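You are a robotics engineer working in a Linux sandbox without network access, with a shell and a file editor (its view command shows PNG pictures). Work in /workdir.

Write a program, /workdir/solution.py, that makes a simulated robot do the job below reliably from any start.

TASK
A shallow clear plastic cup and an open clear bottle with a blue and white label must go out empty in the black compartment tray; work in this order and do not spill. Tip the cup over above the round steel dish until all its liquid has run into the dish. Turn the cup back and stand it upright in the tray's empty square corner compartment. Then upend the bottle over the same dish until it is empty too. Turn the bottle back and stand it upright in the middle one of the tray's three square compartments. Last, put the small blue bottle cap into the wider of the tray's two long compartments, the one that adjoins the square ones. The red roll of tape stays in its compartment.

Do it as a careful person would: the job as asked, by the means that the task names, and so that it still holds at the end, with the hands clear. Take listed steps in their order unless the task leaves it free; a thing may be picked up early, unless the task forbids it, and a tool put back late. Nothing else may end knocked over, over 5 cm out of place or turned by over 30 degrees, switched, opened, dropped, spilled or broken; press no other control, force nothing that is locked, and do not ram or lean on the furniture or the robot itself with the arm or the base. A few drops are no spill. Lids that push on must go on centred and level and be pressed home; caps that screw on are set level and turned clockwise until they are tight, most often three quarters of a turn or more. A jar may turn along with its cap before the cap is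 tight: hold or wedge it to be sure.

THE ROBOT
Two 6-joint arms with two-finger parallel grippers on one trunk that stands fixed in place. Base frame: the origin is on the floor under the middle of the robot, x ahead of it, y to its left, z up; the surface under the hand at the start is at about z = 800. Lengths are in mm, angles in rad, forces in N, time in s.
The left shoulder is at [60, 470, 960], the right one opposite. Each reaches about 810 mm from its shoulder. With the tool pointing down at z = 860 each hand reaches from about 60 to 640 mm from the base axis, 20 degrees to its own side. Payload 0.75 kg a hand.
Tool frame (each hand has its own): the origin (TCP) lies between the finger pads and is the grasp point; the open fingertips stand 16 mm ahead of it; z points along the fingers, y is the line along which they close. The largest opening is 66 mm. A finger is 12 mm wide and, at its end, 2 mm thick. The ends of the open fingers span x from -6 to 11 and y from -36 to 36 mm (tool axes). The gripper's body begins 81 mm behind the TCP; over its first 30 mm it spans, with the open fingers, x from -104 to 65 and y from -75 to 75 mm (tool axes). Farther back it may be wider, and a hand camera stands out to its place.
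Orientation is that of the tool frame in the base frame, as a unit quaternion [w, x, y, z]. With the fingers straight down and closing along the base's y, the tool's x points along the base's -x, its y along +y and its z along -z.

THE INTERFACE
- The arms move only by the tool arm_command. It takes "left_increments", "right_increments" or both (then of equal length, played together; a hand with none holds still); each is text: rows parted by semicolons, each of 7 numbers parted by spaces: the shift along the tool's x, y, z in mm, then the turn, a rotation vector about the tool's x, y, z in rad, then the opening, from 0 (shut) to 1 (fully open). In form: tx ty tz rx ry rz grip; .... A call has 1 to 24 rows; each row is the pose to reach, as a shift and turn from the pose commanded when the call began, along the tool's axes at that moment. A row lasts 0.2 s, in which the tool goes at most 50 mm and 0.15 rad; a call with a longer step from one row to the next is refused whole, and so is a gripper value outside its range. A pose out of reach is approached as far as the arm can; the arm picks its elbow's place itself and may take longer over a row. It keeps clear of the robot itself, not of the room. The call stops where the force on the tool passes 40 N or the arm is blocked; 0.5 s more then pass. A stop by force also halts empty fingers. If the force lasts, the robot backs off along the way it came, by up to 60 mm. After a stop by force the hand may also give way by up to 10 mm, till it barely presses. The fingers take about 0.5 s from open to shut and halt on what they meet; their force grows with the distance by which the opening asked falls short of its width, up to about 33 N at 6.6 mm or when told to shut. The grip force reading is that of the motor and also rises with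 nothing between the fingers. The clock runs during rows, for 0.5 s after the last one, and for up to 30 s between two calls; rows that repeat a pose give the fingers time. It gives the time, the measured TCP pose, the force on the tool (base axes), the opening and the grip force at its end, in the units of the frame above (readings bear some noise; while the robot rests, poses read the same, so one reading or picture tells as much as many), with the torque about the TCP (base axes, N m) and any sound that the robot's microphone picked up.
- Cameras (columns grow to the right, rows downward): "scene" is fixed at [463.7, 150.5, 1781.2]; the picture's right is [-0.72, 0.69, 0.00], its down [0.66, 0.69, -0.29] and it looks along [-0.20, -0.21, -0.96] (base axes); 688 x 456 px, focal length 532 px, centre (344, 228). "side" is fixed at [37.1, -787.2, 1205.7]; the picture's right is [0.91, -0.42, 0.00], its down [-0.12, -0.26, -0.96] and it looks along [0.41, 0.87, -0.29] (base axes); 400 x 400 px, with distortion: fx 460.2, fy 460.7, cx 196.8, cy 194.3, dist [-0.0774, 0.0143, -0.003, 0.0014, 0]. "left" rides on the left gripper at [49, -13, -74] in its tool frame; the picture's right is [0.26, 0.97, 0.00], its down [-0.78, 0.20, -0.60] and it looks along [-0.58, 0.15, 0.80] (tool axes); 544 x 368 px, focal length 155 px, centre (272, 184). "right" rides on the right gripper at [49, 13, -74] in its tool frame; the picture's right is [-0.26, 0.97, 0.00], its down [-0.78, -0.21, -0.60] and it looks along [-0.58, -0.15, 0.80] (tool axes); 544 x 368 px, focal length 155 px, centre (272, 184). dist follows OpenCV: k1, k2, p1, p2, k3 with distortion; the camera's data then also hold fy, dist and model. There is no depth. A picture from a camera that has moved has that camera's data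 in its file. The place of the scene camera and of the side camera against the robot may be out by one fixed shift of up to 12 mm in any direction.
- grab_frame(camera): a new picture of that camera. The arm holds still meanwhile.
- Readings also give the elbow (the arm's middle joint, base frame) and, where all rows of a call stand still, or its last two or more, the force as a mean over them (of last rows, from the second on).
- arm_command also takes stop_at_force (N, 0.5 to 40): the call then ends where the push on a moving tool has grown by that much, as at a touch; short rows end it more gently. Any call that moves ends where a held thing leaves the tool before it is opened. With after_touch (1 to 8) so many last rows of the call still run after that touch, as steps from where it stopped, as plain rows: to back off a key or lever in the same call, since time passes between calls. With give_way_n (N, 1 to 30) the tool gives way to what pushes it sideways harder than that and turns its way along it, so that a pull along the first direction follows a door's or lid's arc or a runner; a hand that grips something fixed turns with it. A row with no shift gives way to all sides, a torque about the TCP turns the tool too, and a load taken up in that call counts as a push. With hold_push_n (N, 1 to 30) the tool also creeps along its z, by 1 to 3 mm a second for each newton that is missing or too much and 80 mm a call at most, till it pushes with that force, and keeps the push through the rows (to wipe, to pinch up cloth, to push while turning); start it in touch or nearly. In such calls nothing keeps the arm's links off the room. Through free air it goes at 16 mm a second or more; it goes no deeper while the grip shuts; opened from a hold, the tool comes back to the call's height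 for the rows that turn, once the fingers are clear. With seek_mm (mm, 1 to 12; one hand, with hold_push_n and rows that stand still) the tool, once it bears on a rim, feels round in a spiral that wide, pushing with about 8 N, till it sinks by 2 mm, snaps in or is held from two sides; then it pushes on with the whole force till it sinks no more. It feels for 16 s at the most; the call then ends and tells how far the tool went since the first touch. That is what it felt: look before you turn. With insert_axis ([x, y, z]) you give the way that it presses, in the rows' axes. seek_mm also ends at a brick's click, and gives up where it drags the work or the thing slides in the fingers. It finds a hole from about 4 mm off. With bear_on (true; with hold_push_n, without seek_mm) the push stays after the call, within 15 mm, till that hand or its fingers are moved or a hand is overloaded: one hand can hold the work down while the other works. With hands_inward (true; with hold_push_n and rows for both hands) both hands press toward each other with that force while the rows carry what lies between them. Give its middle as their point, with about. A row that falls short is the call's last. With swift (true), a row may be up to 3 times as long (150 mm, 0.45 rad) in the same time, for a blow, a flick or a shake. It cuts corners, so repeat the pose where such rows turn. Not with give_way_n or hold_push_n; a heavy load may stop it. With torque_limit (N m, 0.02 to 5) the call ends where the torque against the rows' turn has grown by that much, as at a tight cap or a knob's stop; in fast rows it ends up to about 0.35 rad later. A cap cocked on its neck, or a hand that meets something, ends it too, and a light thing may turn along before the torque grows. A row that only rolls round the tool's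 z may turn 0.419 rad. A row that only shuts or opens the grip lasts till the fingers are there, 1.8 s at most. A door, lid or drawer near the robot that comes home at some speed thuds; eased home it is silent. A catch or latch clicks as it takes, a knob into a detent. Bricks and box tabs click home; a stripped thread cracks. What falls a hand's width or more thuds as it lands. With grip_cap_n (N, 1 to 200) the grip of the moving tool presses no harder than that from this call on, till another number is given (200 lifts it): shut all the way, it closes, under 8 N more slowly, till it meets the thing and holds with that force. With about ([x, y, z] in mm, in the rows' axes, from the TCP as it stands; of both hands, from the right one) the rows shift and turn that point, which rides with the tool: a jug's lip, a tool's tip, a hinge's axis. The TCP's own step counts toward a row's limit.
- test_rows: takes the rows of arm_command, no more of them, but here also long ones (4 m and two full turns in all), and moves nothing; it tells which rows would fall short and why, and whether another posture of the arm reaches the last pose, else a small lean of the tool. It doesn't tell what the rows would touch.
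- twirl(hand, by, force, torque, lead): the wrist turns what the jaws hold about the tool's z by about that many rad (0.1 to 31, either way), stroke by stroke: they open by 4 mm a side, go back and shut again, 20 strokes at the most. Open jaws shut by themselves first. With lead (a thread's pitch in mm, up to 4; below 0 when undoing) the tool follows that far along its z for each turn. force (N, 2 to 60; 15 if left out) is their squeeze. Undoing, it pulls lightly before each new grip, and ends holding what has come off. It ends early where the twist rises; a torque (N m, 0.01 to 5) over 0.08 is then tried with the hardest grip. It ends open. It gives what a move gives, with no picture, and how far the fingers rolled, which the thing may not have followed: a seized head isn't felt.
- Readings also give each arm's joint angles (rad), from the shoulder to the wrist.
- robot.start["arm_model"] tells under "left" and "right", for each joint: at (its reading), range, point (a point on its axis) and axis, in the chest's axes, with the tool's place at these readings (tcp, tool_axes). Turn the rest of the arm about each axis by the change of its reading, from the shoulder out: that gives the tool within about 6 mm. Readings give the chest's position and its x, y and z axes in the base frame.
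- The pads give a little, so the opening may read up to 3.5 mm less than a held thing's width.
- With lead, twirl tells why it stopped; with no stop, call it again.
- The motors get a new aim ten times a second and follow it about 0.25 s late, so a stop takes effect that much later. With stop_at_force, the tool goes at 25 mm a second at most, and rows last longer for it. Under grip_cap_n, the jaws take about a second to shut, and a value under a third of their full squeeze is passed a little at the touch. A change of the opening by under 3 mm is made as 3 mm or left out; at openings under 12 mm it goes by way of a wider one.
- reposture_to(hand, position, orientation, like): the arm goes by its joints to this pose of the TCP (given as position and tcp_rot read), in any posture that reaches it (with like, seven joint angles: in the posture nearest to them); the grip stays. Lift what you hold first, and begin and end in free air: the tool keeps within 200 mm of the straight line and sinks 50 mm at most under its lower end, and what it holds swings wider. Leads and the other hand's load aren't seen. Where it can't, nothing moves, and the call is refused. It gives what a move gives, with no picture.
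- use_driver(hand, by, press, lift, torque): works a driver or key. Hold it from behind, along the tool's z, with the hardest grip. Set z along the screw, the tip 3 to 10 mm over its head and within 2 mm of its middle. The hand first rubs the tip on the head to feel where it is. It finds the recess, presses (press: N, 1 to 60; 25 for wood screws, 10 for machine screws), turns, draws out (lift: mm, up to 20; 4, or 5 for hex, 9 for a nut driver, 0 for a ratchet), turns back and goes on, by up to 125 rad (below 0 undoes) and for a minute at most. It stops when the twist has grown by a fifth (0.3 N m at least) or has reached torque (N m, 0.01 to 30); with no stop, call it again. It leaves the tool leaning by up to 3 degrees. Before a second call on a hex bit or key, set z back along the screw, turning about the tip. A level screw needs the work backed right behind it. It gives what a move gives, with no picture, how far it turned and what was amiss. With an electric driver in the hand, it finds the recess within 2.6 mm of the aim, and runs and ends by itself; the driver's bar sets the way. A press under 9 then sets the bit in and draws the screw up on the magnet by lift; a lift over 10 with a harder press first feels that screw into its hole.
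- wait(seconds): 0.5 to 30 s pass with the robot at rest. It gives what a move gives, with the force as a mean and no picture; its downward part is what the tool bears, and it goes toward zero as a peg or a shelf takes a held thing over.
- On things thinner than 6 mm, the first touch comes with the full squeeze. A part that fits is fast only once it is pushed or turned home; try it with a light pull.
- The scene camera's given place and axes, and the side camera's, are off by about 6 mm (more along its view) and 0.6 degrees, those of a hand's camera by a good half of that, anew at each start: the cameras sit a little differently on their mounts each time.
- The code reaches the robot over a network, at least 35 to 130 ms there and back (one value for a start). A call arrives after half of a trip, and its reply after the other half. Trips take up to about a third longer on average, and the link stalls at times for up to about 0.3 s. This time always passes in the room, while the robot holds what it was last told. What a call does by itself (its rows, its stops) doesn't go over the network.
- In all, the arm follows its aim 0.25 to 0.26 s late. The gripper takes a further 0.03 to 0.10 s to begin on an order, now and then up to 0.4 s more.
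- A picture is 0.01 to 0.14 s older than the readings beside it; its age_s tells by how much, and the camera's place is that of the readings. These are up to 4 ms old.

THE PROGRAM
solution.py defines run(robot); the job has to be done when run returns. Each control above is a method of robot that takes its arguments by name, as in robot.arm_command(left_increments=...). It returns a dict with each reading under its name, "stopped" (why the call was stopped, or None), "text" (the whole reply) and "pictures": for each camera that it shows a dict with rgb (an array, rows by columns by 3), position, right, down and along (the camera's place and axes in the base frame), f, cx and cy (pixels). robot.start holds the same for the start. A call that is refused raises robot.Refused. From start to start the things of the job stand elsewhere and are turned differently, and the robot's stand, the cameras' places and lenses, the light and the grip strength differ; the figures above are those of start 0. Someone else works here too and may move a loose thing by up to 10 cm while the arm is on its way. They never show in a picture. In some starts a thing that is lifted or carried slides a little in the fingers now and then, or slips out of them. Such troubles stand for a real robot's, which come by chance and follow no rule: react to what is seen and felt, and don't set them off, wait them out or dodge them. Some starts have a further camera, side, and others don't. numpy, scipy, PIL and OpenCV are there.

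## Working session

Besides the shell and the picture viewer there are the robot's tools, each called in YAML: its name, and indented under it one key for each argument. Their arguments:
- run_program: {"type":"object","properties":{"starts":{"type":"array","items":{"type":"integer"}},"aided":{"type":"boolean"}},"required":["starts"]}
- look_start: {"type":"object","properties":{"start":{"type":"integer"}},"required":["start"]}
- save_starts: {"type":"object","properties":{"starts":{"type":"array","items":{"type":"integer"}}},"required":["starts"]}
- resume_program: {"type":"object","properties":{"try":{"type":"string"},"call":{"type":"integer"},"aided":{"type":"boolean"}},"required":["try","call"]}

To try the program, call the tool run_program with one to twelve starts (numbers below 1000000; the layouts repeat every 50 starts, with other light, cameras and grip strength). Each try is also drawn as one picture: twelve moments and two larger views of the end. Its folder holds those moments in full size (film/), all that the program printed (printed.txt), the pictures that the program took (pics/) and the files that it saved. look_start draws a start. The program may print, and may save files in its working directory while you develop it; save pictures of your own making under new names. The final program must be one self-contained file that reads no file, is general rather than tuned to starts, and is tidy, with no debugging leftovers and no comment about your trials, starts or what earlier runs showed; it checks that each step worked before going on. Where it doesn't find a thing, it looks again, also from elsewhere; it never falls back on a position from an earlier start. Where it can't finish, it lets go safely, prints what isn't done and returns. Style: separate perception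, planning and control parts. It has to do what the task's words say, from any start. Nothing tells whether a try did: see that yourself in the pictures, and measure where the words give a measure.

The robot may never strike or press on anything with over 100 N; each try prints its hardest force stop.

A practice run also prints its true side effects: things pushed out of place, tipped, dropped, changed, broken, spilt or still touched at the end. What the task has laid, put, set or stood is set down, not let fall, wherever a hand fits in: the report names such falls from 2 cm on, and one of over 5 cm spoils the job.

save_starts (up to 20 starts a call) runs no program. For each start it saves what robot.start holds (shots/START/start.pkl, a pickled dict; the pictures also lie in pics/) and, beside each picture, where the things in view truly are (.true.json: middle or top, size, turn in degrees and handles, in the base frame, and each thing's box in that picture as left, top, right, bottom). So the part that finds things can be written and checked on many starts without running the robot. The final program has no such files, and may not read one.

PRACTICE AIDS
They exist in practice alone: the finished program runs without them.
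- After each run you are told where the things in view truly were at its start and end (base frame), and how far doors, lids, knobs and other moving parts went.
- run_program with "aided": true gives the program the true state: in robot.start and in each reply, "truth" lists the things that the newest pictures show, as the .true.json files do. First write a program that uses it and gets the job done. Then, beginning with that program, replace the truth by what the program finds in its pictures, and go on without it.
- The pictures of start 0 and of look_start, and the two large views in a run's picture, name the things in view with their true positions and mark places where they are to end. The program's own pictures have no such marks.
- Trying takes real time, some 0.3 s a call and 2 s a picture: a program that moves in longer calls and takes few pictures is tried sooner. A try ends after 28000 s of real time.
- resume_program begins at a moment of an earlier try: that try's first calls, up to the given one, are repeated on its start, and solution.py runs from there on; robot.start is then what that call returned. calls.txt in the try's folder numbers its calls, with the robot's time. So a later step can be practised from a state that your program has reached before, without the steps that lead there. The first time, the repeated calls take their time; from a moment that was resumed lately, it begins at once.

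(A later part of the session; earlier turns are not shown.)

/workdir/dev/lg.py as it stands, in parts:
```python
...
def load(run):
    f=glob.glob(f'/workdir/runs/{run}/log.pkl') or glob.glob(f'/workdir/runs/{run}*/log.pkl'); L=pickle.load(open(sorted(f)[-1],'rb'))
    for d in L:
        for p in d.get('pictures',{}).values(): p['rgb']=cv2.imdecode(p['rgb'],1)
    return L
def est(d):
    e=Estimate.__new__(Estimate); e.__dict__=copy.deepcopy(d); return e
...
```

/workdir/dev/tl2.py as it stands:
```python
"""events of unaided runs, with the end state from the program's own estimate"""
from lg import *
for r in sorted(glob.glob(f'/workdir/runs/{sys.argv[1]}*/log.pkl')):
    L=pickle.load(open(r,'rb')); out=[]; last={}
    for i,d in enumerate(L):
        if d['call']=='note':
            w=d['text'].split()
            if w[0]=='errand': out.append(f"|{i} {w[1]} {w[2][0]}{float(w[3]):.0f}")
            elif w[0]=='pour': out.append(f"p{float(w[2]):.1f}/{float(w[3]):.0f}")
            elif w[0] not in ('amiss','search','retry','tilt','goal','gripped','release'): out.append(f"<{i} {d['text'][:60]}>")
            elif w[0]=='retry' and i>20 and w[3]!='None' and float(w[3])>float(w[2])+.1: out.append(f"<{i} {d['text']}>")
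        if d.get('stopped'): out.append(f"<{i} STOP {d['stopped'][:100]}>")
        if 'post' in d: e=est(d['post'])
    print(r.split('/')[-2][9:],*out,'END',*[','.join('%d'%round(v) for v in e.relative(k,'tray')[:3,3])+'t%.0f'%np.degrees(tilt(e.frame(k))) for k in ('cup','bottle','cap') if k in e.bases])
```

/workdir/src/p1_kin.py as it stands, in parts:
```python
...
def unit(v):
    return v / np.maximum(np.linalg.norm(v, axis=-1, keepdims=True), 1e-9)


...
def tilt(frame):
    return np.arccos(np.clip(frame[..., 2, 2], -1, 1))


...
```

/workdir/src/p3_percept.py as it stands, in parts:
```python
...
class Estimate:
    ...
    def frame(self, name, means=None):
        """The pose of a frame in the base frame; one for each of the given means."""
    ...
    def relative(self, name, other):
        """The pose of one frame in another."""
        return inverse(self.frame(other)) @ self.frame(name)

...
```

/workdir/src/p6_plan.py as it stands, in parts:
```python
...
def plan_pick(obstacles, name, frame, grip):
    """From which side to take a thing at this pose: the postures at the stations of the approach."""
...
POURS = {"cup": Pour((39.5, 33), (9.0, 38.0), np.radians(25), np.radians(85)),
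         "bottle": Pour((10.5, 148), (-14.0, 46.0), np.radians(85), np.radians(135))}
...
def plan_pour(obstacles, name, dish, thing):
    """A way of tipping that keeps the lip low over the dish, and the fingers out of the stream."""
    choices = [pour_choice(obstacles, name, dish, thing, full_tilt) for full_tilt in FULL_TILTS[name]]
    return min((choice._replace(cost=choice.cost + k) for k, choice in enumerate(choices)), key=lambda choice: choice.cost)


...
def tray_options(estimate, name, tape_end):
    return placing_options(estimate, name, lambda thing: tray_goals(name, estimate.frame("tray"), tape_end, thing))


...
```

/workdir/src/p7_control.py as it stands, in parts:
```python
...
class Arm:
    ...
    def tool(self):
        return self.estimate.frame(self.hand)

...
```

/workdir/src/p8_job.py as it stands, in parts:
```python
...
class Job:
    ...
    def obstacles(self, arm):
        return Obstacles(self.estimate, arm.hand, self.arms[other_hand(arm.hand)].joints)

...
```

```bash
cd /workdir/dev; export OMP_NUM_THREADS=1 OPENBLAS_NUM_THREADS=1; cat > hp.py <<'E'
"""cup grip options and their pour heights"""
from lg import *
from multiprocessing import Pool
def lips(p,thing,dish,name='cup'):
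    r,h=POURS[name].mouth; H=p.tool@thing; up=H[:,:3,2]; t=tilt(H); ah=unit(up*[1,1,0])
    lip=H[:,:3,3]+h*up+r*(up[:,2:]*ah-np.sin(t)[:,None]*Z)-dish
    return np.interp([45,60,75],np.degrees(t),lip[:,2]).round(), np.degrees(t[-1]).round(), np.degrees(np.arctan2(ah[8,1],ah[8,0])).round()
def one(run):
    L=pickle.load(open(f'/workdir/runs/{run}/log.pkl','rb'))
    i=[i for i,d in enumerate(L) if d['call']=='note' and d['text'].startswith('errand cup')][0]
    e=est([x for x in L[:i] if 'post' in x][-1]['post']); dish=e.frame('dish')[:3,3]; s=run+str([e.frame(k)[:2,3].round() for k in('cup','dish','bottle','tray')])
    O=tray_options(e,'cup',-1 if e.relative('tape','tray')[1,3]<0 else 1)
    for o in O:
        pk=plan_pick(o.obstacles,'cup',e.frame('cup'),o.grip).cost; p=plan_pour(o.obstacles,'cup',dish,o.grip.thing)
        s+='\n  %s %d %2.0f place %.1f pick %.1f pour %.1f %s'%(o.obstacles.hand,o.grip.name[1],np.degrees(o.grip.name[2]),o.cost,pk,p.cost,lips(p,o.grip.thing,dish) if np.isfinite(p.cost) else '')
    return s
if __name__=='__main__':
    for s in Pool(2).map(one,sys.argv[1:]): print(s)
E
python hp.py 048_start200 048_start228 048_start222
```

```text
048_start200[array([469., 195.]), array([396., -28.]), array([399.,  71.]), array([ 395., -223.])]
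  left 1 40 place 1.3 pick 0.0 pour 6.2 (array([87., 83., 76.]), np.float64(103.0), np.float64(-178.0))
  left 1 47 place 0.8 pick 0.3 pour 4.8 (array([81., 81., 80.]), np.float64(103.0), np.float64(174.0))
  left 1 55 place 0.8 pick 0.2 pour 6.0 (array([69., 47., 38.]), np.float64(115.0), np.float64(-142.0))
  left 1 63 place 2.0 pick 0.0 pour 4.8 (array([75., 84., 89.]), np.float64(103.0), np.float64(154.0))
  left -1 40 place 1.3 pick 0.0 pour 1.8 (array([57., 61., 42.]), np.float64(115.0), np.float64(88.0))
  left -1 47 place 1.4 pick 0.3 pour 5.5 (array([ 90.,  93., 100.]), np.float64(115.0), np.float64(22.0))
  left -1 55 place 1.0 pick 0.3 pour 5.3 (array([77., 83., 91.]), np.float64(103.0), np.float64(29.0))
  left -1 63 place 1.7 pick 0.0 pour 4.2 (array([54., 62., 76.]), np.float64(103.0), np.float64(94.0))
  right 1 40 place 1.2 pick inf pour 1.1 (array([54., 45., 38.]), np.float64(115.0), np.float64(1.0))
  right 1 47 place 1.0 pick inf pour 1.5 (array([54., 44., 38.]), np.float64(115.0), np.float64(-18.0))
  right 1 55 place 0.7 pick inf pour 1.7 (array([54., 45., 38.]), np.float64(115.0), np.float64(-18.0))
  right 1 63 place 0.6 pick inf pour 1.7 (array([54., 44., 38.]), np.float64(115.0), np.float64(-27.0))
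  right -1 40 place 1.2 pick inf pour 0.8 (array([54., 45., 38.]), np.float64(115.0), np.float64(178.0))
  right -1 47 place 1.0 pick inf pour 1.2 (array([54., 45., 38.]), np.float64(115.0), np.float64(-175.0))
  right -1 55 place 0.7 pick inf pour 1.2 (array([54., 45., 38.]), np.float64(115.0), np.float64(-176.0))
  right -1 63 place 0.8 pick inf pour 1.1 (array([54., 44., 38.]), np.float64(115.0), np.float64(-168.0))
048_start228[array([296., 261.]), array([334., -42.]), array([300.,  58.]), array([ 323., -231.])]
  left 1 40 place 1.5 pick 0.2 pour 5.0 (array([88., 86., 89.]), np.float64(115.0), np.float64(-178.0))
  left 1 47 place 0.8 pick 0.2 pour 5.3 (array([ 84.,  92., 100.]), np.float64(115.0), np.float64(162.0))
  left 1 55 place 0.6 pick 0.2 pour 4.7 (array([63., 66., 69.]), np.float64(103.0), np.float64(-176.0))
  left 1 63 place 0.9 pick 0.2 pour 3.6 (array([59., 69., 65.]), np.float64(103.0), np.float64(178.0))
  left -1 40 place 2.0 pick 0.5 pour 4.5 (array([88., 87., 91.]), np.float64(115.0), np.float64(40.0))
  left -1 47 place 1.3 pick 0.2 pour 4.8 (array([89., 90., 85.]), np.float64(115.0), np.float64(28.0))
  left -1 55 place 0.6 pick 0.2 pour 4.0 (array([67., 73., 79.]), np.float64(103.0), np.float64(37.0))
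  left -1 63 place 0.7 pick 0.2 pour 4.5 (array([79., 89., 91.]), np.float64(115.0), np.float64(46.0))
  right 1 40 place 1.4 pick inf pour 1.1 (array([54., 45., 38.]), np.float64(115.0), np.float64(7.0))
  right 1 47 place 1.0 pick inf pour 1.2 (array([54., 44., 38.]), np.float64(115.0), np.float64(2.0))
  right 1 55 place 0.8 pick inf pour 1.6 (array([54., 45., 38.]), np.float64(115.0), np.float64(-13.0))
  right 1 63 place 0.7 pick inf pour 1.6 (array([54., 44., 38.]), np.float64(115.0), np.float64(-21.0))
  right -1 40 place 2.3 pick inf pour 1.1 (array([54., 45., 38.]), np.float64(115.0), np.float64(-177.0))
  right -1 47 place 1.2 pick inf pour 1.1 (array([54., 44., 38.]), np.float64(115.0), np.float64(-171.0))
  right -1 55 place 0.7 pick inf pour 1.2 (array([54., 45., 38.]), np.float64(115.0), np.float64(-171.0))
  right -1 63 place 0.8 pick inf pour 1.1 (array([54., 44., 38.]), np.float64(115.0), np.float64(-164.0))
048_start222[array([366., 230.]), array([355.,   8.]), array([304., 100.]), array([ 335., -171.])]
  left 1 40 place 2.1 pick 0.3 pour 5.0 (array([88., 88., 91.]), np.float64(115.0), np.float64(-174.0))
  left 1 47 place 1.2 pick 0.2 pour 5.1 (array([91., 94., 95.]), np.float64(115.0), np.float64(-162.0))
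  left 1 55 place 0.8 pick 0.2 pour 4.3 (array([60., 44., 38.]), np.float64(115.0), np.float64(-110.0))
  left 1 63 place 0.8 pick 0.2 pour 4.0 (array([57., 45., 38.]), np.float64(115.0), np.float64(-117.0))
  left -1 40 place 2.0 pick 0.4 pour 4.8 (array([88., 86., 88.]), np.float64(115.0), np.float64(44.0))
  left -1 47 place 1.5 pick 0.3 pour 5.3 (array([87., 90., 96.]), np.float64(115.0), np.float64(49.0))
  left -1 55 place 0.7 pick 0.2 pour 4.7 (array([62., 64., 61.]), np.float64(103.0), np.float64(41.0))
  left -1 63 place 0.6 pick 0.2 pour 3.6 (array([57., 64., 56.]), np.float64(103.0), np.float64(48.0))
  right 1 40 place 1.6 pick inf pour 1.2 (array([54., 45., 38.]), np.float64(115.0), np.float64(-6.0))
  right 1 47 place 1.4 pick inf pour 1.5 (array([54., 44., 38.]), np.float64(115.0), np.float64(-12.0))
  right 1 55 place 1.0 pick inf pour 1.7 (array([54., 45., 38.]), np.float64(115.0), np.float64(-13.0))
  right 1 63 place 0.6 pick inf pour 1.7 (array([54., 44., 38.]), np.float64(115.0), np.float64(-21.0))
  right -1 40 place 2.3 pick inf pour 1.0 (array([54., 45., 38.]), np.float64(115.0), np.float64(-176.0))
  right -1 47 place 1.2 pick inf pour 1.1 (array([54., 45., 38.]), np.float64(115.0), np.float64(-180.0))
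  right -1 55 place 0.9 pick inf pour 1.2 (array([54., 44., 38.]), np.float64(115.0), np.float64(-172.0))
  right -1 63 place 0.8 pick inf pour 1.0 (array([54., 44., 38.]), np.float64(115.0), np.float64(-162.0))
```

run_program:
  starts: [50,100,150,250,28,78,178,278]
  aided: false

```text
start 50: the program ran to its end; ended at 426 s after 199 calls; force stops 0; side effects: none; picture: runs/049_start50/film.png
truly, at the start (base frame, mm): clear scrap cup middle [460.0, 190.0, 816.0], turned 163.0 degrees; steel dish middle [386.0, -34.0, 818.0], turned -81.0 degrees; tray top [347.0, -156.0, 804.0], turned -90.0 degrees; alcohol bottle middle [390.0, 66.0, 874.0], turned 11.0 degrees; tray top [347.0, -230.0, 804.0], turned -90.0 degrees; lid middle [490.0, 10.0, 808.0], turned -90.0 degrees; tray top [406.0, -230.0, 804.0], turned -90.0 degrees; parts tray middle [385.0, -230.0, 817.0], turned -90.0 degrees; insulating tape middle [347.0, -304.0, 813.0], turned -90.0 degrees; flight battery middle [585.0, 50.0, 814.0], turned -90.0 degrees; arming switch middle [579.0, 270.0, 840.0], slid to 0.0 (shut 0.0, open 10.0); blue battery plug middle [585.0, -78.0, 804.0], turned 0.0 degrees; red lead of the blue battery middle [596.0, -25.0, 804.0]
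truly, at the end (base frame, mm): clear scrap cup middle [346.0, -153.0, 822.0], turned 154.0 degrees; steel dish middle [386.0, -34.0, 818.0], turned -81.0 degrees; tray top [347.0, -155.0, 804.0], turned -90.0 degrees; alcohol bottle middle [351.0, -227.0, 878.0], turned 100.0 degrees; tray top [347.0, -229.0, 804.0], turned -90.0 degrees; lid middle [404.0, -156.0, 812.0], turned 31.0 degrees; tray top [407.0, -229.0, 804.0], turned -90.0 degrees; stubby screwdriver middle [460.0, 570.0, 816.0], turned -110.0 degrees; marker pen middle [330.0, 610.0, 809.0], turned -80.0 degrees; insulating tape middle [347.0, -303.0, 813.0], turned -90.0 degrees; tail tricopter motor middle [627.0, -533.0, 866.0], turned to -0.0 degrees (shut 0.0, open 360.0); circuit board middle [565.0, 480.0, 804.0], turned -90.0 degrees; parts tray middle [385.0, -229.0, 817.0], turned -90.0 degrees; clockwise spare propeller middle [390.0, -710.0, 803.0], turned -78.0 degrees; anticlockwise spare propeller middle [330.0, -710.0, 803.0], turned -96.0 degrees; arming switch middle [579.0, 270.0, 840.0], slid to 0.0 (shut 0.0, open 10.0)
truly, parts that move: arming switch slides from 0 (shut) to 10 (open) mm: 0 at the start, 0 to 0 on the way, 0 at the end; tail tricopter motor turns from 0 (shut) to 360 (open) degrees: -0 at the start, -0 to -0 on the way, -0 at the end; pitch stick turns from -26 (shut) to 26 (open) degrees: 0 at the start, 0 to 0 on the way, 0 at the end; radio power switch slides from 0 (shut) to 10 (open) mm: 0 at the start, 0 to 0 on the way, 0 at the end; throttle stick turns from -26 (shut) to 26 (open) degrees: -26 at the start, -26 to -26 on the way, -26 at the end; right tricopter motor turns from 0 (shut) to 360 (open) degrees: -0 at the start, -0 to -0 on the way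, -0 at the end; front left motor turns from 0 (shut) to 360 (open) degrees: -0 at the start, -0 to -0 on the way, -0 at the end; flight camera turns from 0 (shut) to 50 (open) degrees: 17 at the start, 17 to 17 on the way, 17 at the end
Done.

start 100: the program ran to its end; ended at 336 s after 155 calls; force stops 0; side effects: none; picture: runs/049_start100/film.png
truly, at the start (base frame, mm): clear scrap cup middle [460.0, 190.0, 816.0], turned 163.0 degrees; steel dish middle [386.0, -34.0, 818.0], turned -81.0 degrees; tray top [347.0, -156.0, 804.0], turned -90.0 degrees; alcohol bottle middle [390.0, 66.0, 874.0], turned 11.0 degrees; tray top [347.0, -230.0, 804.0], turned -90.0 degrees; lid middle [490.0, 10.0, 808.0], turned -90.0 degrees; tray top [406.0, -230.0, 804.0], turned -90.0 degrees; parts tray middle [385.0, -230.0, 817.0], turned -90.0 degrees; insulating tape middle [347.0, -304.0, 813.0], turned -90.0 degrees; blue battery plug middle [585.0, -78.0, 804.0], turned 0.0 degrees; flight battery middle [585.0, 50.0, 814.0], turned -90.0 degrees; red lead of the blue battery middle [596.0, -25.0, 804.0]; black lead of the blue battery middle [606.0, -25.0, 803.0]; right tricopter motor middle [660.0, -279.0, 822.0], turned to -0.0 degrees (shut 0.0, open 360.0)
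truly, at the end (base frame, mm): clear scrap cup middle [350.0, -151.0, 824.0], turned -108.0 degrees; steel dish middle [386.0, -34.0, 818.0], turned -81.0 degrees; tray top [349.0, -153.0, 804.0], turned -90.0 degrees; alcohol bottle middle [351.0, -222.0, 878.0], turned 2.0 degrees; tray top [349.0, -227.0, 804.0], turned -90.0 degrees; lid middle [404.0, -288.0, 812.0], turned 30.0 degrees; tray top [408.0, -227.0, 804.0], turned -90.0 degrees; stubby screwdriver middle [460.0, 570.0, 816.0], turned -110.0 degrees; marker pen middle [330.0, 610.0, 809.0], turned -80.0 degrees; insulating tape middle [348.0, -301.0, 813.0], turned -90.0 degrees; tail tricopter motor middle [627.0, -533.0, 866.0], turned to -0.0 degrees (shut 0.0, open 360.0); circuit board middle [565.0, 480.0, 804.0], turned -90.0 degrees; throttle stick middle [614.0, 353.0, 849.0], turned to -26.0 degrees (shut -26.0, open 26.0); parts tray middle [387.0, -227.0, 817.0], turned -90.0 degrees; clockwise spare propeller middle [390.0, -710.0, 803.0], turned -78.0 degrees; anticlockwise spare propeller middle [330.0, -710.0, 803.0], turned -96.0 degrees
truly, parts that move: right tricopter motor turns from 0 (shut) to 360 (open) degrees: -0 at the start, -0 to -0 on the way, -0 at the end; throttle stick turns from -26 (shut) to 26 (open) degrees: -26 at the start, -26 to -26 on the way, -26 at the end; arming switch slides from 0 (shut) to 10 (open) mm: 0 at the start, 0 to 0 on the way, 0 at the end; pitch stick turns from -26 (shut) to 26 (open) degrees: 0 at the start, 0 to 0 on the way, 0 at the end; tail tricopter motor turns from 0 (shut) to 360 (open) degrees: -0 at the start, -0 to -0 on the way, -0 at the end; flight camera turns from 0 (shut) to 50 (open) degrees: 17 at the start, 17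 to 17 on the way, 17 at the end; front left motor turns from 0 (shut) to 360 (open) degrees: -0 at the start, -0 to -0 on the way, -0 at the end
Done.

start 150: the program ran to its end; ended at 343 s after 164 calls; force stops 0; side effects: none; picture: runs/049_start150/film.png
truly, at the start (base frame, mm): clear scrap cup middle [460.0, 190.0, 816.0], turned 163.0 degrees; steel dish middle [386.0, -34.0, 818.0], turned -81.0 degrees; tray top [347.0, -156.0, 804.0], turned -90.0 degrees; alcohol bottle middle [390.0, 66.0, 874.0], turned 11.0 degrees; tray top [347.0, -230.0, 804.0], turned -90.0 degrees; lid middle [490.0, 10.0, 808.0], turned -90.0 degrees; tray top [406.0, -230.0, 804.0], turned -90.0 degrees; parts tray middle [385.0, -230.0, 817.0], turned -90.0 degrees; insulating tape middle [347.0, -304.0, 813.0], turned -90.0 degrees; blue battery plug middle [585.0, -78.0, 804.0], turned 0.0 degrees; flight battery middle [585.0, 50.0, 814.0], turned -90.0 degrees; red lead of the blue battery middle [596.0, -25.0, 804.0]; arming switch middle [579.0, 270.0, 840.0], slid to 0.0 (shut 0.0, open 10.0); black lead of the blue battery middle [606.0, -25.0, 803.0]; right tricopter motor middle [660.0, -279.0, 822.0], turned to -0.0 degrees (shut 0.0, open 360.0)
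truly, at the end (base frame, mm): clear scrap cup middle [346.0, -154.0, 822.0], turned 154.0 degrees; steel dish middle [386.0, -34.0, 818.0], turned -81.0 degrees; tray top [347.0, -156.0, 804.0], turned -90.0 degrees; alcohol bottle middle [343.0, -227.0, 878.0], turned -18.0 degrees; tray top [347.0, -230.0, 804.0], turned -90.0 degrees; lid middle [404.0, -157.0, 812.0], turned 41.0 degrees; tray top [406.0, -229.0, 804.0], turned -90.0 degrees; stubby screwdriver middle [460.0, 570.0, 816.0], turned -110.0 degrees; marker pen middle [330.0, 610.0, 809.0], turned -80.0 degrees; insulating tape middle [347.0, -304.0, 813.0], turned -90.0 degrees; tail tricopter motor middle [627.0, -533.0, 866.0], turned to -0.0 degrees (shut 0.0, open 360.0); circuit board middle [565.0, 480.0, 804.0], turned -90.0 degrees; throttle stick middle [614.0, 353.0, 849.0], turned to -26.0 degrees (shut -26.0, open 26.0); parts tray middle [385.0, -229.0, 817.0], turned -90.0 degrees; clockwise spare propeller middle [390.0, -710.0, 803.0], turned -78.0 degrees; anticlockwise spare propeller middle [330.0, -710.0, 803.0], turned -96.0 degrees
truly, parts that move: arming switch slides from 0 (shut) to 10 (open) mm: 0 at the start, 0 to 0 on the way, 0 at the end; right tricopter motor turns from 0 (shut) to 360 (open) degrees: -0 at the start, -0 to -0 on the way, -0 at the end; throttle stick turns from -26 (shut) to 26 (open) degrees: -26 at the start, -26 to -26 on the way, -26 at the end; pitch stick turns from -26 (shut) to 26 (open) degrees: 0 at the start, 0 to 0 on the way, 0 at the end; radio power switch slides from 0 (shut) to 10 (open) mm: 0 at the start, 0 to 0 on the way, 0 at the end; tail tricopter motor turns from 0 (shut) to 360 (open) degrees: -0 at the start, -0 to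 -0 on the way, -0 at the end; front left motor turns from 0 (shut) to 360 (open) degrees: -0 at the start, -0 to -0 on the way, -0 at the end
Done.

start 250: the program ran to its end; ended at 352 s after 168 calls; force stops 0; side effects: none; picture: runs/049_start250/film.png
truly, at the start (base frame, mm): clear scrap cup middle [460.0, 190.0, 816.0], turned 163.0 degrees; steel dish middle [386.0, -34.0, 818.0], turned -81.0 degrees; tray top [347.0, -156.0, 804.0], turned -90.0 degrees; alcohol bottle middle [390.0, 66.0, 874.0], turned 11.0 degrees; tray top [347.0, -230.0, 804.0], turned -90.0 degrees; lid middle [490.0, 10.0, 808.0], turned -90.0 degrees; tray top [406.0, -230.0, 804.0], turned -90.0 degrees; parts tray middle [385.0, -230.0, 817.0], turned -90.0 degrees; insulating tape middle [347.0, -304.0, 813.0], turned -90.0 degrees; flight battery middle [585.0, 50.0, 814.0], turned -90.0 degrees; blue battery plug middle [585.0, -78.0, 804.0], turned 0.0 degrees; arming switch middle [579.0, 270.0, 840.0], slid to 0.0 (shut 0.0, open 10.0)
truly, at the end (base frame, mm): clear scrap cup middle [347.0, -153.0, 822.0], turned 154.0 degrees; steel dish middle [386.0, -34.0, 818.0], turned -81.0 degrees; tray top [348.0, -155.0, 804.0], turned -90.0 degrees; alcohol bottle middle [351.0, -228.0, 878.0], turned 2.0 degrees; tray top [348.0, -229.0, 804.0], turned -90.0 degrees; lid middle [405.0, -156.0, 812.0], turned 31.0 degrees; tray top [407.0, -229.0, 804.0], turned -90.0 degrees; stubby screwdriver middle [460.0, 570.0, 816.0], turned -110.0 degrees; marker pen middle [330.0, 610.0, 809.0], turned -80.0 degrees; insulating tape middle [348.0, -303.0, 813.0], turned -90.0 degrees; tail tricopter motor middle [627.0, -533.0, 866.0],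 turned to -0.0 degrees (shut 0.0, open 360.0); beeper switch middle [579.0, 360.0, 840.0], slid to 0.0 (shut 0.0, open 10.0); circuit board middle [565.0, 480.0, 804.0], turned -90.0 degrees; throttle stick middle [614.0, 353.0, 849.0], turned to -26.0 degrees (shut -26.0, open 26.0); parts tray middle [386.0, -229.0, 817.0], turned -90.0 degrees; clockwise spare propeller middle [390.0, -710.0, 803.0], turned -78.0 degrees
truly, parts that move: arming switch slides from 0 (shut) to 10 (open) mm: 0 at the start, 0 to 0 on the way, 0 at the end; tail tricopter motor turns from 0 (shut) to 360 (open) degrees: -0 at the start, -0 to -0 on the way, -0 at the end; beeper switch slides from 0 (shut) to 10 (open) mm: 0 at the start, 0 to 0 on the way, 0 at the end; throttle stick turns from -26 (shut) to 26 (open) degrees: -26 at the start, -26 to -26 on the way, -26 at the end; pitch stick turns from -26 (shut) to 26 (open) degrees: 0 at the start, 0 to 0 on the way, 0 at the end; radio power switch slides from 0 (shut) to 10 (open) mm: 0 at the start, 0 to 0 on the way, 0 at the end; right tricopter motor turns from 0 (shut) to 360 (open) degrees: -0 at the start, -0 to -0 on the way, -0 at the end; front left motor turns from 0 (shut) to 360 (open) degrees: -0 at the start, -0 to -0 on the way, -0 at the end
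Done.

start 28: the program ran to its end; ended at 350 s after 160 calls; force stops 0; side effects: none; picture: runs/049_start28/film.png
truly, at the start (base frame, mm): clear scrap cup middle [305.0, 263.0, 816.0], turned 131.0 degrees; steel dish middle [345.0, -41.0, 818.0], turned 174.0 degrees; tray top [297.0, -156.0, 804.0], turned -90.0 degrees; alcohol bottle middle [311.0, 60.0, 874.0], turned -22.0 degrees; tray top [297.0, -230.0, 804.0], turned -90.0 degrees; lid middle [440.0, 10.0, 808.0], turned -90.0 degrees; tray top [356.0, -230.0, 804.0], turned -90.0 degrees; parts tray middle [335.0, -230.0, 817.0], turned -90.0 degrees; insulating tape middle [297.0, -304.0, 813.0], turned -90.0 degrees; flight battery middle [535.0, 50.0, 814.0], turned -90.0 degrees; red lead of the blue battery middle [546.0, -25.0, 804.0]; blue battery plug middle [535.0, -79.0, 804.0], turned 0.0 degrees; black lead of the blue battery middle [556.0, -25.0, 803.0]; pitch stick middle [573.0, 267.0, 851.0], turned to 0.0 degrees (shut -26.0, open 26.0)
truly, at the end (base frame, mm): clear scrap cup middle [297.0, -152.0, 822.0], turned -129.0 degrees; steel dish middle [345.0, -41.0, 818.0], turned 174.0 degrees; tray top [298.0, -154.0, 804.0], turned -90.0 degrees; alcohol bottle middle [298.0, -226.0, 878.0], turned 68.0 degrees; tray top [298.0, -228.0, 804.0], turned -90.0 degrees; lid middle [357.0, -288.0, 812.0], turned 38.0 degrees; tray top [357.0, -228.0, 804.0], turned -90.0 degrees; stubby screwdriver middle [410.0, 570.0, 816.0], turned -110.0 degrees; tail tricopter motor middle [577.0, -533.0, 866.0], turned to -0.0 degrees (shut 0.0, open 360.0); beeper switch middle [529.0, 360.0, 840.0], slid to 0.0 (shut 0.0, open 10.0); circuit board middle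 [515.0, 480.0, 804.0], turned -90.0 degrees; throttle stick middle [564.0, 353.0, 849.0], turned to -26.0 degrees (shut -26.0, open 26.0); marker pen middle [280.0, 610.0, 809.0], turned -80.0 degrees; insulating tape middle [298.0, -302.0, 813.0], turned -90.0 degrees; radio power switch middle [577.0, 315.0, 840.0], slid to 0.0 (shut 0.0, open 10.0); pitch stick middle [573.0, 267.0, 851.0], turned to 0.0 degrees (shut -26.0, open 26.0)
truly, parts that move: pitch stick turns from -26 (shut) to 26 (open) degrees: 0 at the start, 0 to 0 on the way, 0 at the end; beeper switch slides from 0 (shut) to 10 (open) mm: 0 at the start, 0 to 0 on the way, 0 at the end; throttle stick turns from -26 (shut) to 26 (open) degrees: -26 at the start, -26 to -26 on the way, -26 at the end; radio power switch slides from 0 (shut) to 10 (open) mm: 0 at the start, 0 to 0 on the way, 0 at the end; arming switch slides from 0 (shut) to 10 (open) mm: 0 at the start, 0 to 0 on the way, 0 at the end; front left motor turns from 0 (shut) to 360 (open) degrees: -0 at the start, -0 to -0 on the way, -0 at the end; right tricopter motor turns from 0 (shut) to 360 (open) degrees: -0 at the start, -0 to -0 on the way, -0 at the end; tail tricopter motor turns from 0 (shut) to 360 (open) degrees: -0 at the start, -0 to -0 on the way, -0 at the end
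Done.

start 78: the program ran to its end; ended at 351 s after 164 calls; force stops 0; side effects: none; picture: runs/049_start78/film.png
truly, at the start (base frame, mm): clear scrap cup middle [305.0, 263.0, 816.0], turned 132.0 degrees; steel dish middle [345.0, -41.0, 818.0], turned 174.0 degrees; tray top [297.0, -156.0, 804.0], turned -90.0 degrees; alcohol bottle middle [311.0, 60.0, 874.0], turned -22.0 degrees; tray top [297.0, -230.0, 804.0], turned -90.0 degrees; lid middle [440.0, 10.0, 808.0], turned -90.0 degrees; tray top [356.0, -230.0, 804.0], turned -90.0 degrees; parts tray middle [335.0, -230.0, 817.0], turned -90.0 degrees; insulating tape middle [297.0, -304.0, 813.0], turned -90.0 degrees; flight battery middle [535.0, 50.0, 814.0], turned -90.0 degrees; arming switch middle [529.0, 270.0, 840.0], slid to 0.0 (shut 0.0, open 10.0); pitch stick middle [573.0, 267.0, 851.0], turned to 0.0 degrees (shut -26.0, open 26.0); red lead of the blue battery middle [546.0, -25.0, 804.0]; blue battery plug middle [535.0, -78.0, 804.0], turned 0.0 degrees; black lead of the blue battery middle [556.0, -25.0, 803.0]; beeper switch middle [529.0, 360.0, 840.0], slid to 0.0 (shut 0.0, open 10.0)
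truly, at the end (base frame, mm): clear scrap cup middle [299.0, -152.0, 825.0], turned -67.0 degrees; steel dish middle [345.0, -41.0, 818.0], turned 174.0 degrees; tray top [298.0, -153.0, 804.0], turned -90.0 degrees; alcohol bottle middle [299.0, -226.0, 878.0], turned 72.0 degrees; tray top [298.0, -227.0, 804.0], turned -90.0 degrees; lid middle [357.0, -288.0, 812.0], turned 38.0 degrees; tray top [357.0, -228.0, 804.0], turned -90.0 degrees; stubby screwdriver middle [410.0, 570.0, 816.0], turned -110.0 degrees; tail tricopter motor middle [577.0, -533.0, 866.0], turned to -0.0 degrees (shut 0.0, open 360.0); beeper switch middle [529.0, 360.0, 840.0], slid to 0.0 (shut 0.0, open 10.0); circuit board middle [515.0, 480.0, 804.0], turned -90.0 degrees; throttle stick middle [564.0, 353.0, 849.0], turned to -26.0 degrees (shut -26.0, open 26.0); marker pen middle [280.0, 610.0, 809.0], turned -80.0 degrees; insulating tape middle [298.0, -301.0, 813.0], turned -90.0 degrees; arming switch middle [529.0, 270.0, 840.0], slid to 0.0 (shut 0.0, open 10.0); radio power switch middle [577.0, 315.0, 840.0], slid to 0.0 (shut 0.0, open 10.0)
truly, parts that move: arming switch slides from 0 (shut) to 10 (open) mm: 0 at the start, 0 to 0 on the way, 0 at the end; pitch stick turns from -26 (shut) to 26 (open) degrees: 0 at the start, 0 to 0 on the way, 0 at the end; beeper switch slides from 0 (shut) to 10 (open) mm: 0 at the start, 0 to 0 on the way, 0 at the end; throttle stick turns from -26 (shut) to 26 (open) degrees: -26 at the start, -26 to -26 on the way, -26 at the end; radio power switch slides from 0 (shut) to 10 (open) mm: 0 at the start, 0 to 0 on the way, 0 at the end; right tricopter motor turns from 0 (shut) to 360 (open) degrees: -0 at the start, -0 to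 -0 on the way, -0 at the end; front left motor turns from 0 (shut) to 360 (open) degrees: -0 at the start, -0 to -0 on the way, -0 at the end; tail tricopter motor turns from 0 (shut) to 360 (open) degrees: -0 at the start, -0 to -0 on the way, -0 at the end
Done.

start 178: the program ran to its end; ended at 405 s after 192 calls; force stops 0; side effects: none; picture: runs/049_start178/film.png
truly, at the start (base frame, mm): clear scrap cup middle [305.0, 263.0, 816.0], turned 131.0 degrees; steel dish middle [345.0, -41.0, 818.0], turned 174.0 degrees; tray top [297.0, -156.0, 804.0], turned -90.0 degrees; alcohol bottle middle [311.0, 60.0, 874.0], turned -22.0 degrees; tray top [297.0, -230.0, 804.0], turned -90.0 degrees; lid middle [440.0, 10.0, 808.0], turned -90.0 degrees; tray top [356.0, -230.0, 804.0], turned -90.0 degrees; parts tray middle [335.0, -230.0, 817.0], turned -90.0 degrees; insulating tape middle [297.0, -304.0, 813.0], turned -90.0 degrees; flight battery middle [535.0, 50.0, 814.0], turned -90.0 degrees; blue battery plug middle [535.0, -79.0, 804.0], turned 0.0 degrees; pitch stick middle [573.0, 267.0, 851.0], turned to 0.0 degrees (shut -26.0, open 26.0); red lead of the blue battery middle [546.0, -25.0, 804.0]; black lead of the blue battery middle [556.0, -25.0, 803.0]; radio power switch middle [577.0, 315.0, 840.0], slid to 0.0 (shut 0.0, open 10.0); radio transmitter middle [569.0, 310.0, 818.0], turned -90.0 degrees
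truly, at the end (base frame, mm): clear scrap cup middle [297.0, -152.0, 822.0], turned -77.0 degrees; steel dish middle [345.0, -41.0, 818.0], turned 174.0 degrees; tray top [298.0, -154.0, 804.0], turned -90.0 degrees; alcohol bottle middle [300.0, -230.0, 878.0], turned -15.0 degrees; tray top [298.0, -228.0, 804.0], turned -90.0 degrees; lid middle [356.0, -287.0, 812.0], turned 43.0 degrees; tray top [357.0, -228.0, 804.0], turned -90.0 degrees; stubby screwdriver middle [410.0, 570.0, 816.0], turned -110.0 degrees; tail tricopter motor middle [577.0, -533.0, 866.0], turned to -0.0 degrees (shut 0.0, open 360.0); circuit board middle [515.0, 480.0, 804.0], turned -90.0 degrees; throttle stick middle [564.0, 353.0, 849.0], turned to -26.0 degrees (shut -26.0, open 26.0); marker pen middle [280.0, 610.0, 809.0], turned -80.0 degrees; insulating tape middle [298.0, -302.0, 813.0], turned -90.0 degrees; radio power switch middle [577.0, 315.0, 840.0], slid to 0.0 (shut 0.0, open 10.0); pitch stick middle [573.0, 267.0, 851.0], turned to 0.0 degrees (shut -26.0, open 26.0); radio transmitter middle [569.0, 310.0, 818.0], turned -90.0 degrees
truly, parts that move: pitch stick turns from -26 (shut) to 26 (open) degrees: 0 at the start, 0 to 0 on the way, 0 at the end; radio power switch slides from 0 (shut) to 10 (open) mm: 0 at the start, 0 to 0 on the way, 0 at the end; throttle stick turns from -26 (shut) to 26 (open) degrees: -26 at the start, -26 to -26 on the way, -26 at the end; beeper switch slides from 0 (shut) to 10 (open) mm: 0 at the start, 0 to 0 on the way, 0 at the end; arming switch slides from 0 (shut) to 10 (open) mm: 0 at the start, 0 to 0 on the way, 0 at the end; right tricopter motor turns from 0 (shut) to 360 (open) degrees: -0 at the start, -0 to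 -0 on the way, -0 at the end; front left motor turns from 0 (shut) to 360 (open) degrees: -0 at the start, -0 to -0 on the way, -0 at the end; tail tricopter motor turns from 0 (shut) to 360 (open) degrees: -0 at the start, -0 to -0 on the way, -0 at the end
Done.

start 278: the program ran to its end; ended at 379 s after 173 calls; force stops 0; side effects: none; picture: runs/049_start278/film.png
truly, at the start (base frame, mm): clear scrap cup middle [305.0, 263.0, 816.0], turned 132.0 degrees; steel dish middle [345.0, -41.0, 818.0], turned 174.0 degrees; tray top [297.0, -156.0, 804.0], turned -90.0 degrees; alcohol bottle middle [311.0, 60.0, 874.0], turned -22.0 degrees; tray top [297.0, -230.0, 804.0], turned -90.0 degrees; lid middle [440.0, 10.0, 808.0], turned -90.0 degrees; tray top [356.0, -230.0, 804.0], turned -90.0 degrees; parts tray middle [335.0, -230.0, 817.0], turned -90.0 degrees; insulating tape middle [297.0, -304.0, 813.0], turned -90.0 degrees; flight battery middle [535.0, 50.0, 814.0], turned -90.0 degrees; arming switch middle [529.0, 270.0, 840.0], slid to 0.0 (shut 0.0, open 10.0); red lead of the blue battery middle [546.0, -25.0, 804.0]; blue battery plug middle [535.0, -78.0, 804.0], turned 0.0 degrees; black lead of the blue battery middle [556.0, -25.0, 803.0]; beeper switch middle [529.0, 360.0, 840.0], slid to 0.0 (shut 0.0, open 10.0); right tricopter motor middle [610.0, -279.0, 822.0], turned to -0.0 degrees (shut 0.0, open 360.0)
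truly, at the end (base frame, mm): clear scrap cup middle [297.0, -153.0, 822.0], turned -77.0 degrees; steel dish middle [345.0, -41.0, 818.0], turned 174.0 degrees; tray top [298.0, -155.0, 804.0], turned -90.0 degrees; alcohol bottle middle [298.0, -225.0, 878.0], turned 75.0 degrees; tray top [298.0, -229.0, 804.0], turned -90.0 degrees; lid middle [355.0, -287.0, 812.0], turned 32.0 degrees; tray top [357.0, -229.0, 804.0], turned -90.0 degrees; stubby screwdriver middle [410.0, 570.0, 816.0], turned -110.0 degrees; tail tricopter motor middle [577.0, -533.0, 866.0], turned to -0.0 degrees (shut 0.0, open 360.0); beeper switch middle [529.0, 360.0, 840.0], slid to 0.0 (shut 0.0, open 10.0); circuit board middle [515.0, 480.0, 804.0], turned -90.0 degrees; marker pen middle [280.0, 610.0, 809.0], turned -80.0 degrees; insulating tape middle [298.0, -303.0, 813.0], turned -90.0 degrees; arming switch middle [529.0, 270.0, 840.0], slid to 0.0 (shut 0.0, open 10.0); radio transmitter middle [569.0, 310.0, 818.0], turned -90.0 degrees; parts tray middle [336.0, -229.0, 817.0], turned -90.0 degrees
truly, parts that move: arming switch slides from 0 (shut) to 10 (open) mm: 0 at the start, 0 to 0 on the way, 0 at the end; beeper switch slides from 0 (shut) to 10 (open) mm: 0 at the start, 0 to 0 on the way, 0 at the end; right tricopter motor turns from 0 (shut) to 360 (open) degrees: -0 at the start, -0 to -0 on the way, -0 at the end; pitch stick turns from -26 (shut) to 26 (open) degrees: 0 at the start, 0 to 0 on the way, 0 at the end; throttle stick turns from -26 (shut) to 26 (open) degrees: -26 at the start, -26 to -26 on the way, -26 at the end; tail tricopter motor turns from 0 (shut) to 360 (open) degrees: -0 at the start, -0 to -0 on the way, -0 at the end; front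 left motor turns from 0 (shut) to 360 (open) degrees: -0 at the start, -0 to -0 on the way, -0 at the end; flight camera turns from 0 (shut) to 50 (open) degrees: 17 at the start, 17 to 17 on the way, 17 at the end
bottle: the right arm was stopped: out of reach
Done.
```

```bash
cd /workdir/dev; export OMP_NUM_THREADS=1 OPENBLAS_NUM_THREADS=1; python tl2.py 049; python pr.py 049
```

```text
100 |14 cup l45 p5.7/115 |71 cup r90 |92 bottle r23 p3.0/138 |147 cap r67 END -37,76,7t3 -41,3,2t2 17,-61,4t0
150 |14 cup l39 p4.8/115 |72 cup r90 |97 bottle r23 p3.0/138 |154 cap r67 END -40,74,7t2 -32,8,4t5 19,72,4t0
178 |14 cup l53 p4.6/103 |68 cup r90 |89 bottle r23 <112 retry bottle 0.27 0.77> <113 slid bottle> |122 bottle l23 p3.1/139 |179 cap r67 END -42,76,6t6 -41,-3,3t2 19,-59,4t0
250 |14 cup l39 p4.5/115 <61 retry cup 0.47 0.74> |70 cup r90 |92 bottle r23 p3.0/138 <151 retry bottle 0.28 0.84> <152 loosened bottle 0.28 0.84> |154 cap r67 END -41,75,6t3 -33,2,10t1 18,72,4t0
278 |14 cup l53 p4.4/115 |74 cup r90 |95 bottle r23 p3.0/139 <129 TROUBLE the right arm was stopped: out of reach> <132 retry bottle 0.35 0.92> <133 loosened bottle 0.35 0.92> <142 retry bottle 0.31 0.73> <143 loosened bottle 0.31 0.73> |165 cap r67 END -41,75,7t3 -38,5,4t1 18,-59,4t0
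28 |14 cup l60 p3.5/103 |68 cup r90 |87 bottle r23 p3.0/138 |145 cap r67 END -40,76,5t3 -38,0,3t1 21,-60,4t0
50 |14 cup l39 p4.5/115 |65 cup r90 |87 bottle r23 p3.0/139 <143 retry bottle 0.35 0.82> <144 loosened bottle 0.35 0.82> |146 cap r67 |205 bottle r23 <211 retry bottle 0.28 0.7> END -44,71,4t10 -34,3,1t2 18,72,4t0
78 |14 cup l53 p4.6/103 |70 cup r90 |90 bottle r23 <113 retry dish 0.47 0.87> p3.2/150 |150 cap r67 END -38,75,10t2 -35,1,4t1 21,-61,4t0
49_100   l  | 11, -4, 99 f166 r11 h   0 | 14, -2, 96 f162 r16 h  13 | 15, -1, 98 f158 r19 h  24 | 15, -0,103 f153 r19 h  34 | 16, -0,111 f147 r17 h  41
49_150   l  | 14,  7, 93 f163 r 9 h  15 | 17,  8, 87 f156 r15 h  23 | 20,  9, 85 f150 r18 h  34 | 22,  9, 91 f143 r19 h  44 | 23, 12, 96 f134 r16 h  53
49_178   l  |  9, -7, 78 f174 r 9 h  24 |  6, -8,111 f173 r19 h  38 |  6, -6,114 f168 r21 h  42 |  7, -7, 95 f160 r19 h  46 |  8, -9, 84 f153 r14 h  49
49_250   l  | 17,  6, 91 f162 r10 h  14 | 21,  7, 86 f156 r16 h  22 | 24,  7, 85 f150 r19 h  34 | 25,  7, 88 f146 r20 h  41 | 26,  9, 95 f138 r17 h  49
49_278   l  | 11, -7, 91 f176 r 9 h  30 |  8, -9,106 f180 r17 h  39 |  8, -5,106 f172 r21 h  44 |  9, -6,100 f164 r21 h  48 |  9, -8, 89 f155 r17 h  52
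49_28    l  | 10,  2, 70 f177 r 8 h-171 |  9,  3, 84 f173 r15 h 177 | 10,  3, 93 f164 r16 h 170 | 11, -3, 60 f151 r12 h 167 | 11, -6, 52 f139 r11 h 163
49_50    l  | 14,  6, 96 f165 r11 h  16 | 15,  6, 91 f159 r16 h  24 | 18,  6, 90 f152 r19 h  34 | 20,  6, 96 f146 r19 h  43 | 21,  7,105 f138 r16 h  50
49_78    l  |  9, -9, 82 f180 r 9 h  29 |  6,-10,102 f177 r18 h  39 |  5, -7,114 f171 r20 h  45 |  7, -8, 95 f162 r19 h  48 |  7,-12, 85 f155 r13 h  51
```

```bash
cd /workdir/dev; export OMP_NUM_THREADS=1 OPENBLAS_NUM_THREADS=1; python lg.py 049_start278 108 165 | cut -c1-150; echo; python lg.py 049_start50 128 215 | cut -c1-150
```

```text
108   t204 r [0.2 0.  0.3] [ 1  1  1  3 -2  2] F7 g65.7
110 ## gripped bottle 51.4
111 right  bottle 0.83/64 cap 1.00/12 dish 0.88/8 
112   t209 r [-1.6 -1.  -1. ] [  0   3  -5  13  -4 -11] F12 g51.4
113 right  bottle 0.83/64 cap 0.91/22 dish 1.00/1 
114   t216 r [-0.  -1.8 -3.5] [ 1 -3 -5 -1  0 -4] F5 g51.4
115 scene  tray 0.92/49 cup 1.00/22 bottle 0.64/55 cap 1.00/24 dish 0.91/34 
116 right  tray 1.00/2 bottle 0.73/64 cap 1.00/9 dish 0.88/16 
117 ## pour bottle 3.05 138.53
119   t224 r [ 0.5 -0.2  0.3] [ 1  0 -1  7  4 -6] F14 g51.4
121   t235 r [ 1.3 -1.5 -1. ] [  0  -2  -3 -11   6   6] F19 g51.2
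123 right  bottle 0.78/64 dish 0.63/41 
124 ## tilt 138.36
126   t250 r [0.2 0.6 1.5] [ 0  2  2  0 -1 -4] F7 g50.8
127 right  bottle 0.77/64 cap 0.78/9 dish 0.73/15 
129 ## TROUBLE the right arm was stopped: out of reach
131 scene  tray 1.00/34 cup 1.00/37 bottle 0.92/65 cap 1.00/24 dish 0.65/51 
132 ## retry bottle 0.35 0.92
133 ## loosened bottle 0.35 0.92
134   t261 r [ 2.9  1.3 -9.5] [  5 -20   3 -68   2  62] F10 g50.0
135   t262 r [ 1.7  0.4 -4.6] [  4 -10   5 -51  -7  47] F12 g50.0
137   t269 r [-1.1  0.3  3.9] [ -6   4   5  25  -2 -12] F6 g50.0
138 scene  tray 1.00/62 cup 1.00/48 cap 1.00/24 dish 0.89/56 
140   t280 r [ 2.1  0.6 -0.2] [ 1 -7 10 -3 -5 -1] F6 g50.0
141 scene  tray 1.00/46 cup 1.00/48 bottle 0.73/62 cap 1.00/24 dish 0.89/56 
142 ## retry bottle 0.31 0.73
143 ## loosened bottle 0.31 0.73
144 right  tray 0.75/8 cup 0.65/26 bottle 0.78/63 dish 0.64/25 
145 ## goal bottle [-38.5  -0.    4. ]
146   t283 r [-0.6  1.   2.3] [-2 11 -5 -3  5  0] F19 g50.0
147   t285 r [-0.1 -0.8  1.1] [ 3  2 -2 -3 -4  0] F17 g50.0
148 scene  tray 1.00/45 cup 1.00/48 bottle 0.69/61 cap 1.00/24 dish 0.89/56 
149 right  tray 0.62/8 cup 0.61/31 bottle 0.78/63 dish 0.70/20 
150   t288 r [0.1 1.1 1.9] [-2  3  3 -2 -3 -1] F7 g50.0
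151   t289 r [-0.4  0.3  0.3] [-1 -1  1  0 -2 -1] F5 g50.0
152 right  tray 0.89/9 cup 0.87/30 bottle 0.75/61 dish 1.00/15 
153 scene  tray 1.00/46 cup 1.00/48 bottle 0.63/60 cap 1.00/24 dish 0.93/56 
154   t292 r [ 0.5 -0.2  0.6] [ 1  5 -2  2  5  2] F7 g50.0
155 right  tray 0.90/10 cup 0.86/29 bottle 0.79/61 dish 1.00/16 
156 ## release bottle [ 2.34 -0.36 -0.1 ] 0.57
158   t297 r [-0.2 -0.6  1.4] [ 2  5 -3 -1 -1  1] F17 g65.9
159 right  tray 0.88/24 cup 0.76/34 bottle 0.62/80 cap 1.00/5 dish 0.86/21 0.97
161   t309 r [ 0.7  0.6 -3.3] [ 0 -3 -8 -3  7 -8] F16 g65.9
163 scene  tray 1.00/62 cup 1.00/48 bottle 0.74/68 cap 1.00/24 dish 0.91/56 
164 scene  tray 1.00/62 cup 1.00/48 bottle 0.71/68 cap 1.00/24 dish 0.91/56 
165 ## errand cap right 67.0

128 scene  tray 0.94/52 cup 0.96/46 bottle 0.51/53 cap 1.00/24 dish 0.82/56 
129 right  tray 0.94/18 cup 0.88/8 bottle 0.70/64 cap 1.00/27 dish 0.82/22 
130   t251 r [ 0.2  0.1 -0.2] [-1 -2  1 -3  2  1] F9 g51.3
131 right  tray 0.90/20 bottle 0.74/65 cap 1.00/18 dish 0.83/24 
132 ## amiss cup 0.48/21
133   t255 r [0.3 1.1 1.3] [-3  0  2 -2  5  3] F9 g51.3
134 right  tray 1.00/19 cup 0.60/20 bottle 0.74/62 cap 1.00/9 dish 0.91/23 
135 ## release bottle [0.13 0.79 0.47] 0.28
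137   t261 r [ 0.4 -0.2 -1.2] [ 1 -8  1  1  6 -5] F16 g65.9
138 right  tray 1.00/30 cup 0.67/18 bottle 0.46/81 cap 0.71/7 dish 0.86/22 0.97
140   t271 r [-1.2  0.5 -0.2] [-1  6 -6  0  3  1] F15 g65.9
142 scene  tray 0.95/60 cup 0.93/45 bottle 0.82/68 cap 1.00/24 dish 0.82/56 
143 ## retry bottle 0.35 0.82
144 ## loosened bottle 0.35 0.82
145 scene  tray 0.94/62 cup 0.95/41 bottle 0.66/87 cap 1.00/24 dish 0.86/56 
146 ## errand cap right 67.0
147 right  tray 1.00/31 bottle 0.74/19 cap 1.00/30 dish 0.75/8 0.97
149   t284 r [-1.3  0.6 -2.3] [-3 -3 -1  3  1 -1] F25 g65.9
150 scene  tray 0.93/42 cup 0.88/16 bottle 0.73/11 cap 1.00/3 dish 0.79/28 
151 right  cap 1.00/30 dish 0.53/15 0.92
153   t289 r [1.4 0.5 1. ] [ 2  1 -2 -3  9  4] F27 g54.0
154   t290 r [-0.8  1.3  0.3] [-3 -2  6  4 -4 -3] F28 g54.0
155 right  cap 0.77/31 dish 0.67/6 0.94
156   t293 r [-1.9 -0.4 -2. ] [-1 -3  2 -1 -9 -2] F8 g54.0
157   t294 r [ 1.2  0.1 10.2] [ 3 20 -7 -6  1  5] F32 g54.0
158   t296 r [ 1.2 -0.8  1.6] [  3   7 -10  -3  11   7] F20 g54.0
159   t297 r [1.5 0.6 0.4] [ 1 -1  2  1  6 -4] F28 g54.0
160 right  cap 0.77/26 dish 0.50/6 0.97
161   t299 r [-0.1 -0.5  2.9] [ 0  5  0  0 -7 -4] F28 g54.0
162   t300 r [-0.1 -1.6 -1.7] [ 0 -1 -3  5 -2 -5] F9 g54.0
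163   t301 r [0.1 0.2 0.2] [ 0 -1  2 -2 -2 -5] F10 g54.0
165 ## gripped cap 26.5
166 right  cap 0.67/18 dish 0.50/6 
167   t306 r [0.9 0.9 2.7] [ 0  0  7  0 -3  4] F9 g26.5
168 right  cap 0.77/22 dish 0.75/4 
170   t315 r [-0.5  0.2 -0.3] [-1  2 -3  1  3  2] F8 g26.5
171 scene  tray 0.97/32 cup 0.92/38 bottle 0.64/59 dish 0.73/56 
172 ## retry cap 0.29 0.29
173 ## amiss cap 0.29/7
174 right  cap 0.61/23 
175 ## retry tray 0.58 0.58
176 ## amiss dish 0.38/29 tray 0.58/12 cup 0.23/13 bottle 0.33/3
177 ## goal cap [21.   72.    7.45]
178   t319 r [ 0.5 -0.3  0.6] [ 1 -2  5  1 -6  4] F23 g26.5
179 scene  tray 0.97/34 cup 0.92/36 bottle 0.68/53 dish 0.75/56 
180 ## retry cap 0.0 0.0
181 ## amiss cap 0.00/3
182 right  tray 0.73/11 cap 0.73/22 dish 0.56/25 
183 ## amiss cup 0.30/10 bottle 0.00/1
184   t323 r [-0.6  1.  -1.3] [-2 -2 -1 -1  4 -2] F6 g26.5
185   t324 r [-1.8  0.2  0.2] [-2  0 -1 -1 -5 -2] F7 g26.5
186   t326 r [-0.1  0.2 -0.3] [ 0  0 -1 -1  2 -1] F6 g26.5
187 right  tray 1.00/8 cap 0.94/16 dish 0.71/17 
188 ## amiss cup 0.40/10
189 scene  tray 0.97/34 cup 0.97/33 bottle 0.63/59 dish 0.80/56 
190 ## amiss cap 0.00/4
191   t328 r [-0.9  0.8  0.4] [-2 -1  2 -2 -4  4] F20 g26.5
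192 right  tray 1.00/9 cap 1.00/7 dish 0.82/11 
193 ## amiss cup 0.27/11
194 ## release cap [-1.08  0.53  0.17] -0.09
196   t333 r [ 0.1 -0.6 -0.4] [ 1  2 -4  1  4 -3] F9 g36.5
197 right  tray 0.78/9 cup 0.71/24 cap 0.85/20 0.75
198 ## amiss dish 0.38/32 bottle 0.00/5
200   t346 r [ 1.9 -0.3 -4.7] [  4 -15   0  -4  -2   7] F16 g36.5
202 scene  tray 0.97/62 cup 0.88/42 bottle 0.62/85 cap 1.00/30 dish 0.82/56 
203 scene  tray 0.94/62 cup 0.93/42 bottle 0.63/84 cap 1.00/30 dish 0.80/56 
204 scene  tray 0.95/62 cup 0.95/42 bottle 0.63/84 cap 1.00/30 dish 0.82/56 
205 ## errand bottle right 23.0
206 right  tray 1.00/29 bottle 0.80/20 cap 1.00/23 dish 0.62/8 1.00
208   t359 r [ 0.1 -0.5  0. ] [ 0  1 -3  2  1 -8] F7 g65.9
209 scene  tray 0.84/56 cup 0.91/32 bottle 0.66/85 cap 1.00/30 dish 0.84/56 
210 right  tray 1.00/37 bottle 0.71/76 cap 0.80/10 0.97
211 ## retry bottle 0.28 0.7
212 ## amiss cup 0.41/37
214   t367 r [0.5 2.2 3.1] [-1  5  8  1 -3 -3] F18 g65.9
215   t368 r [ 0.2 -0.4  0.1] [ 1 -1  1  1 -3 -3] F6 g65.9
```

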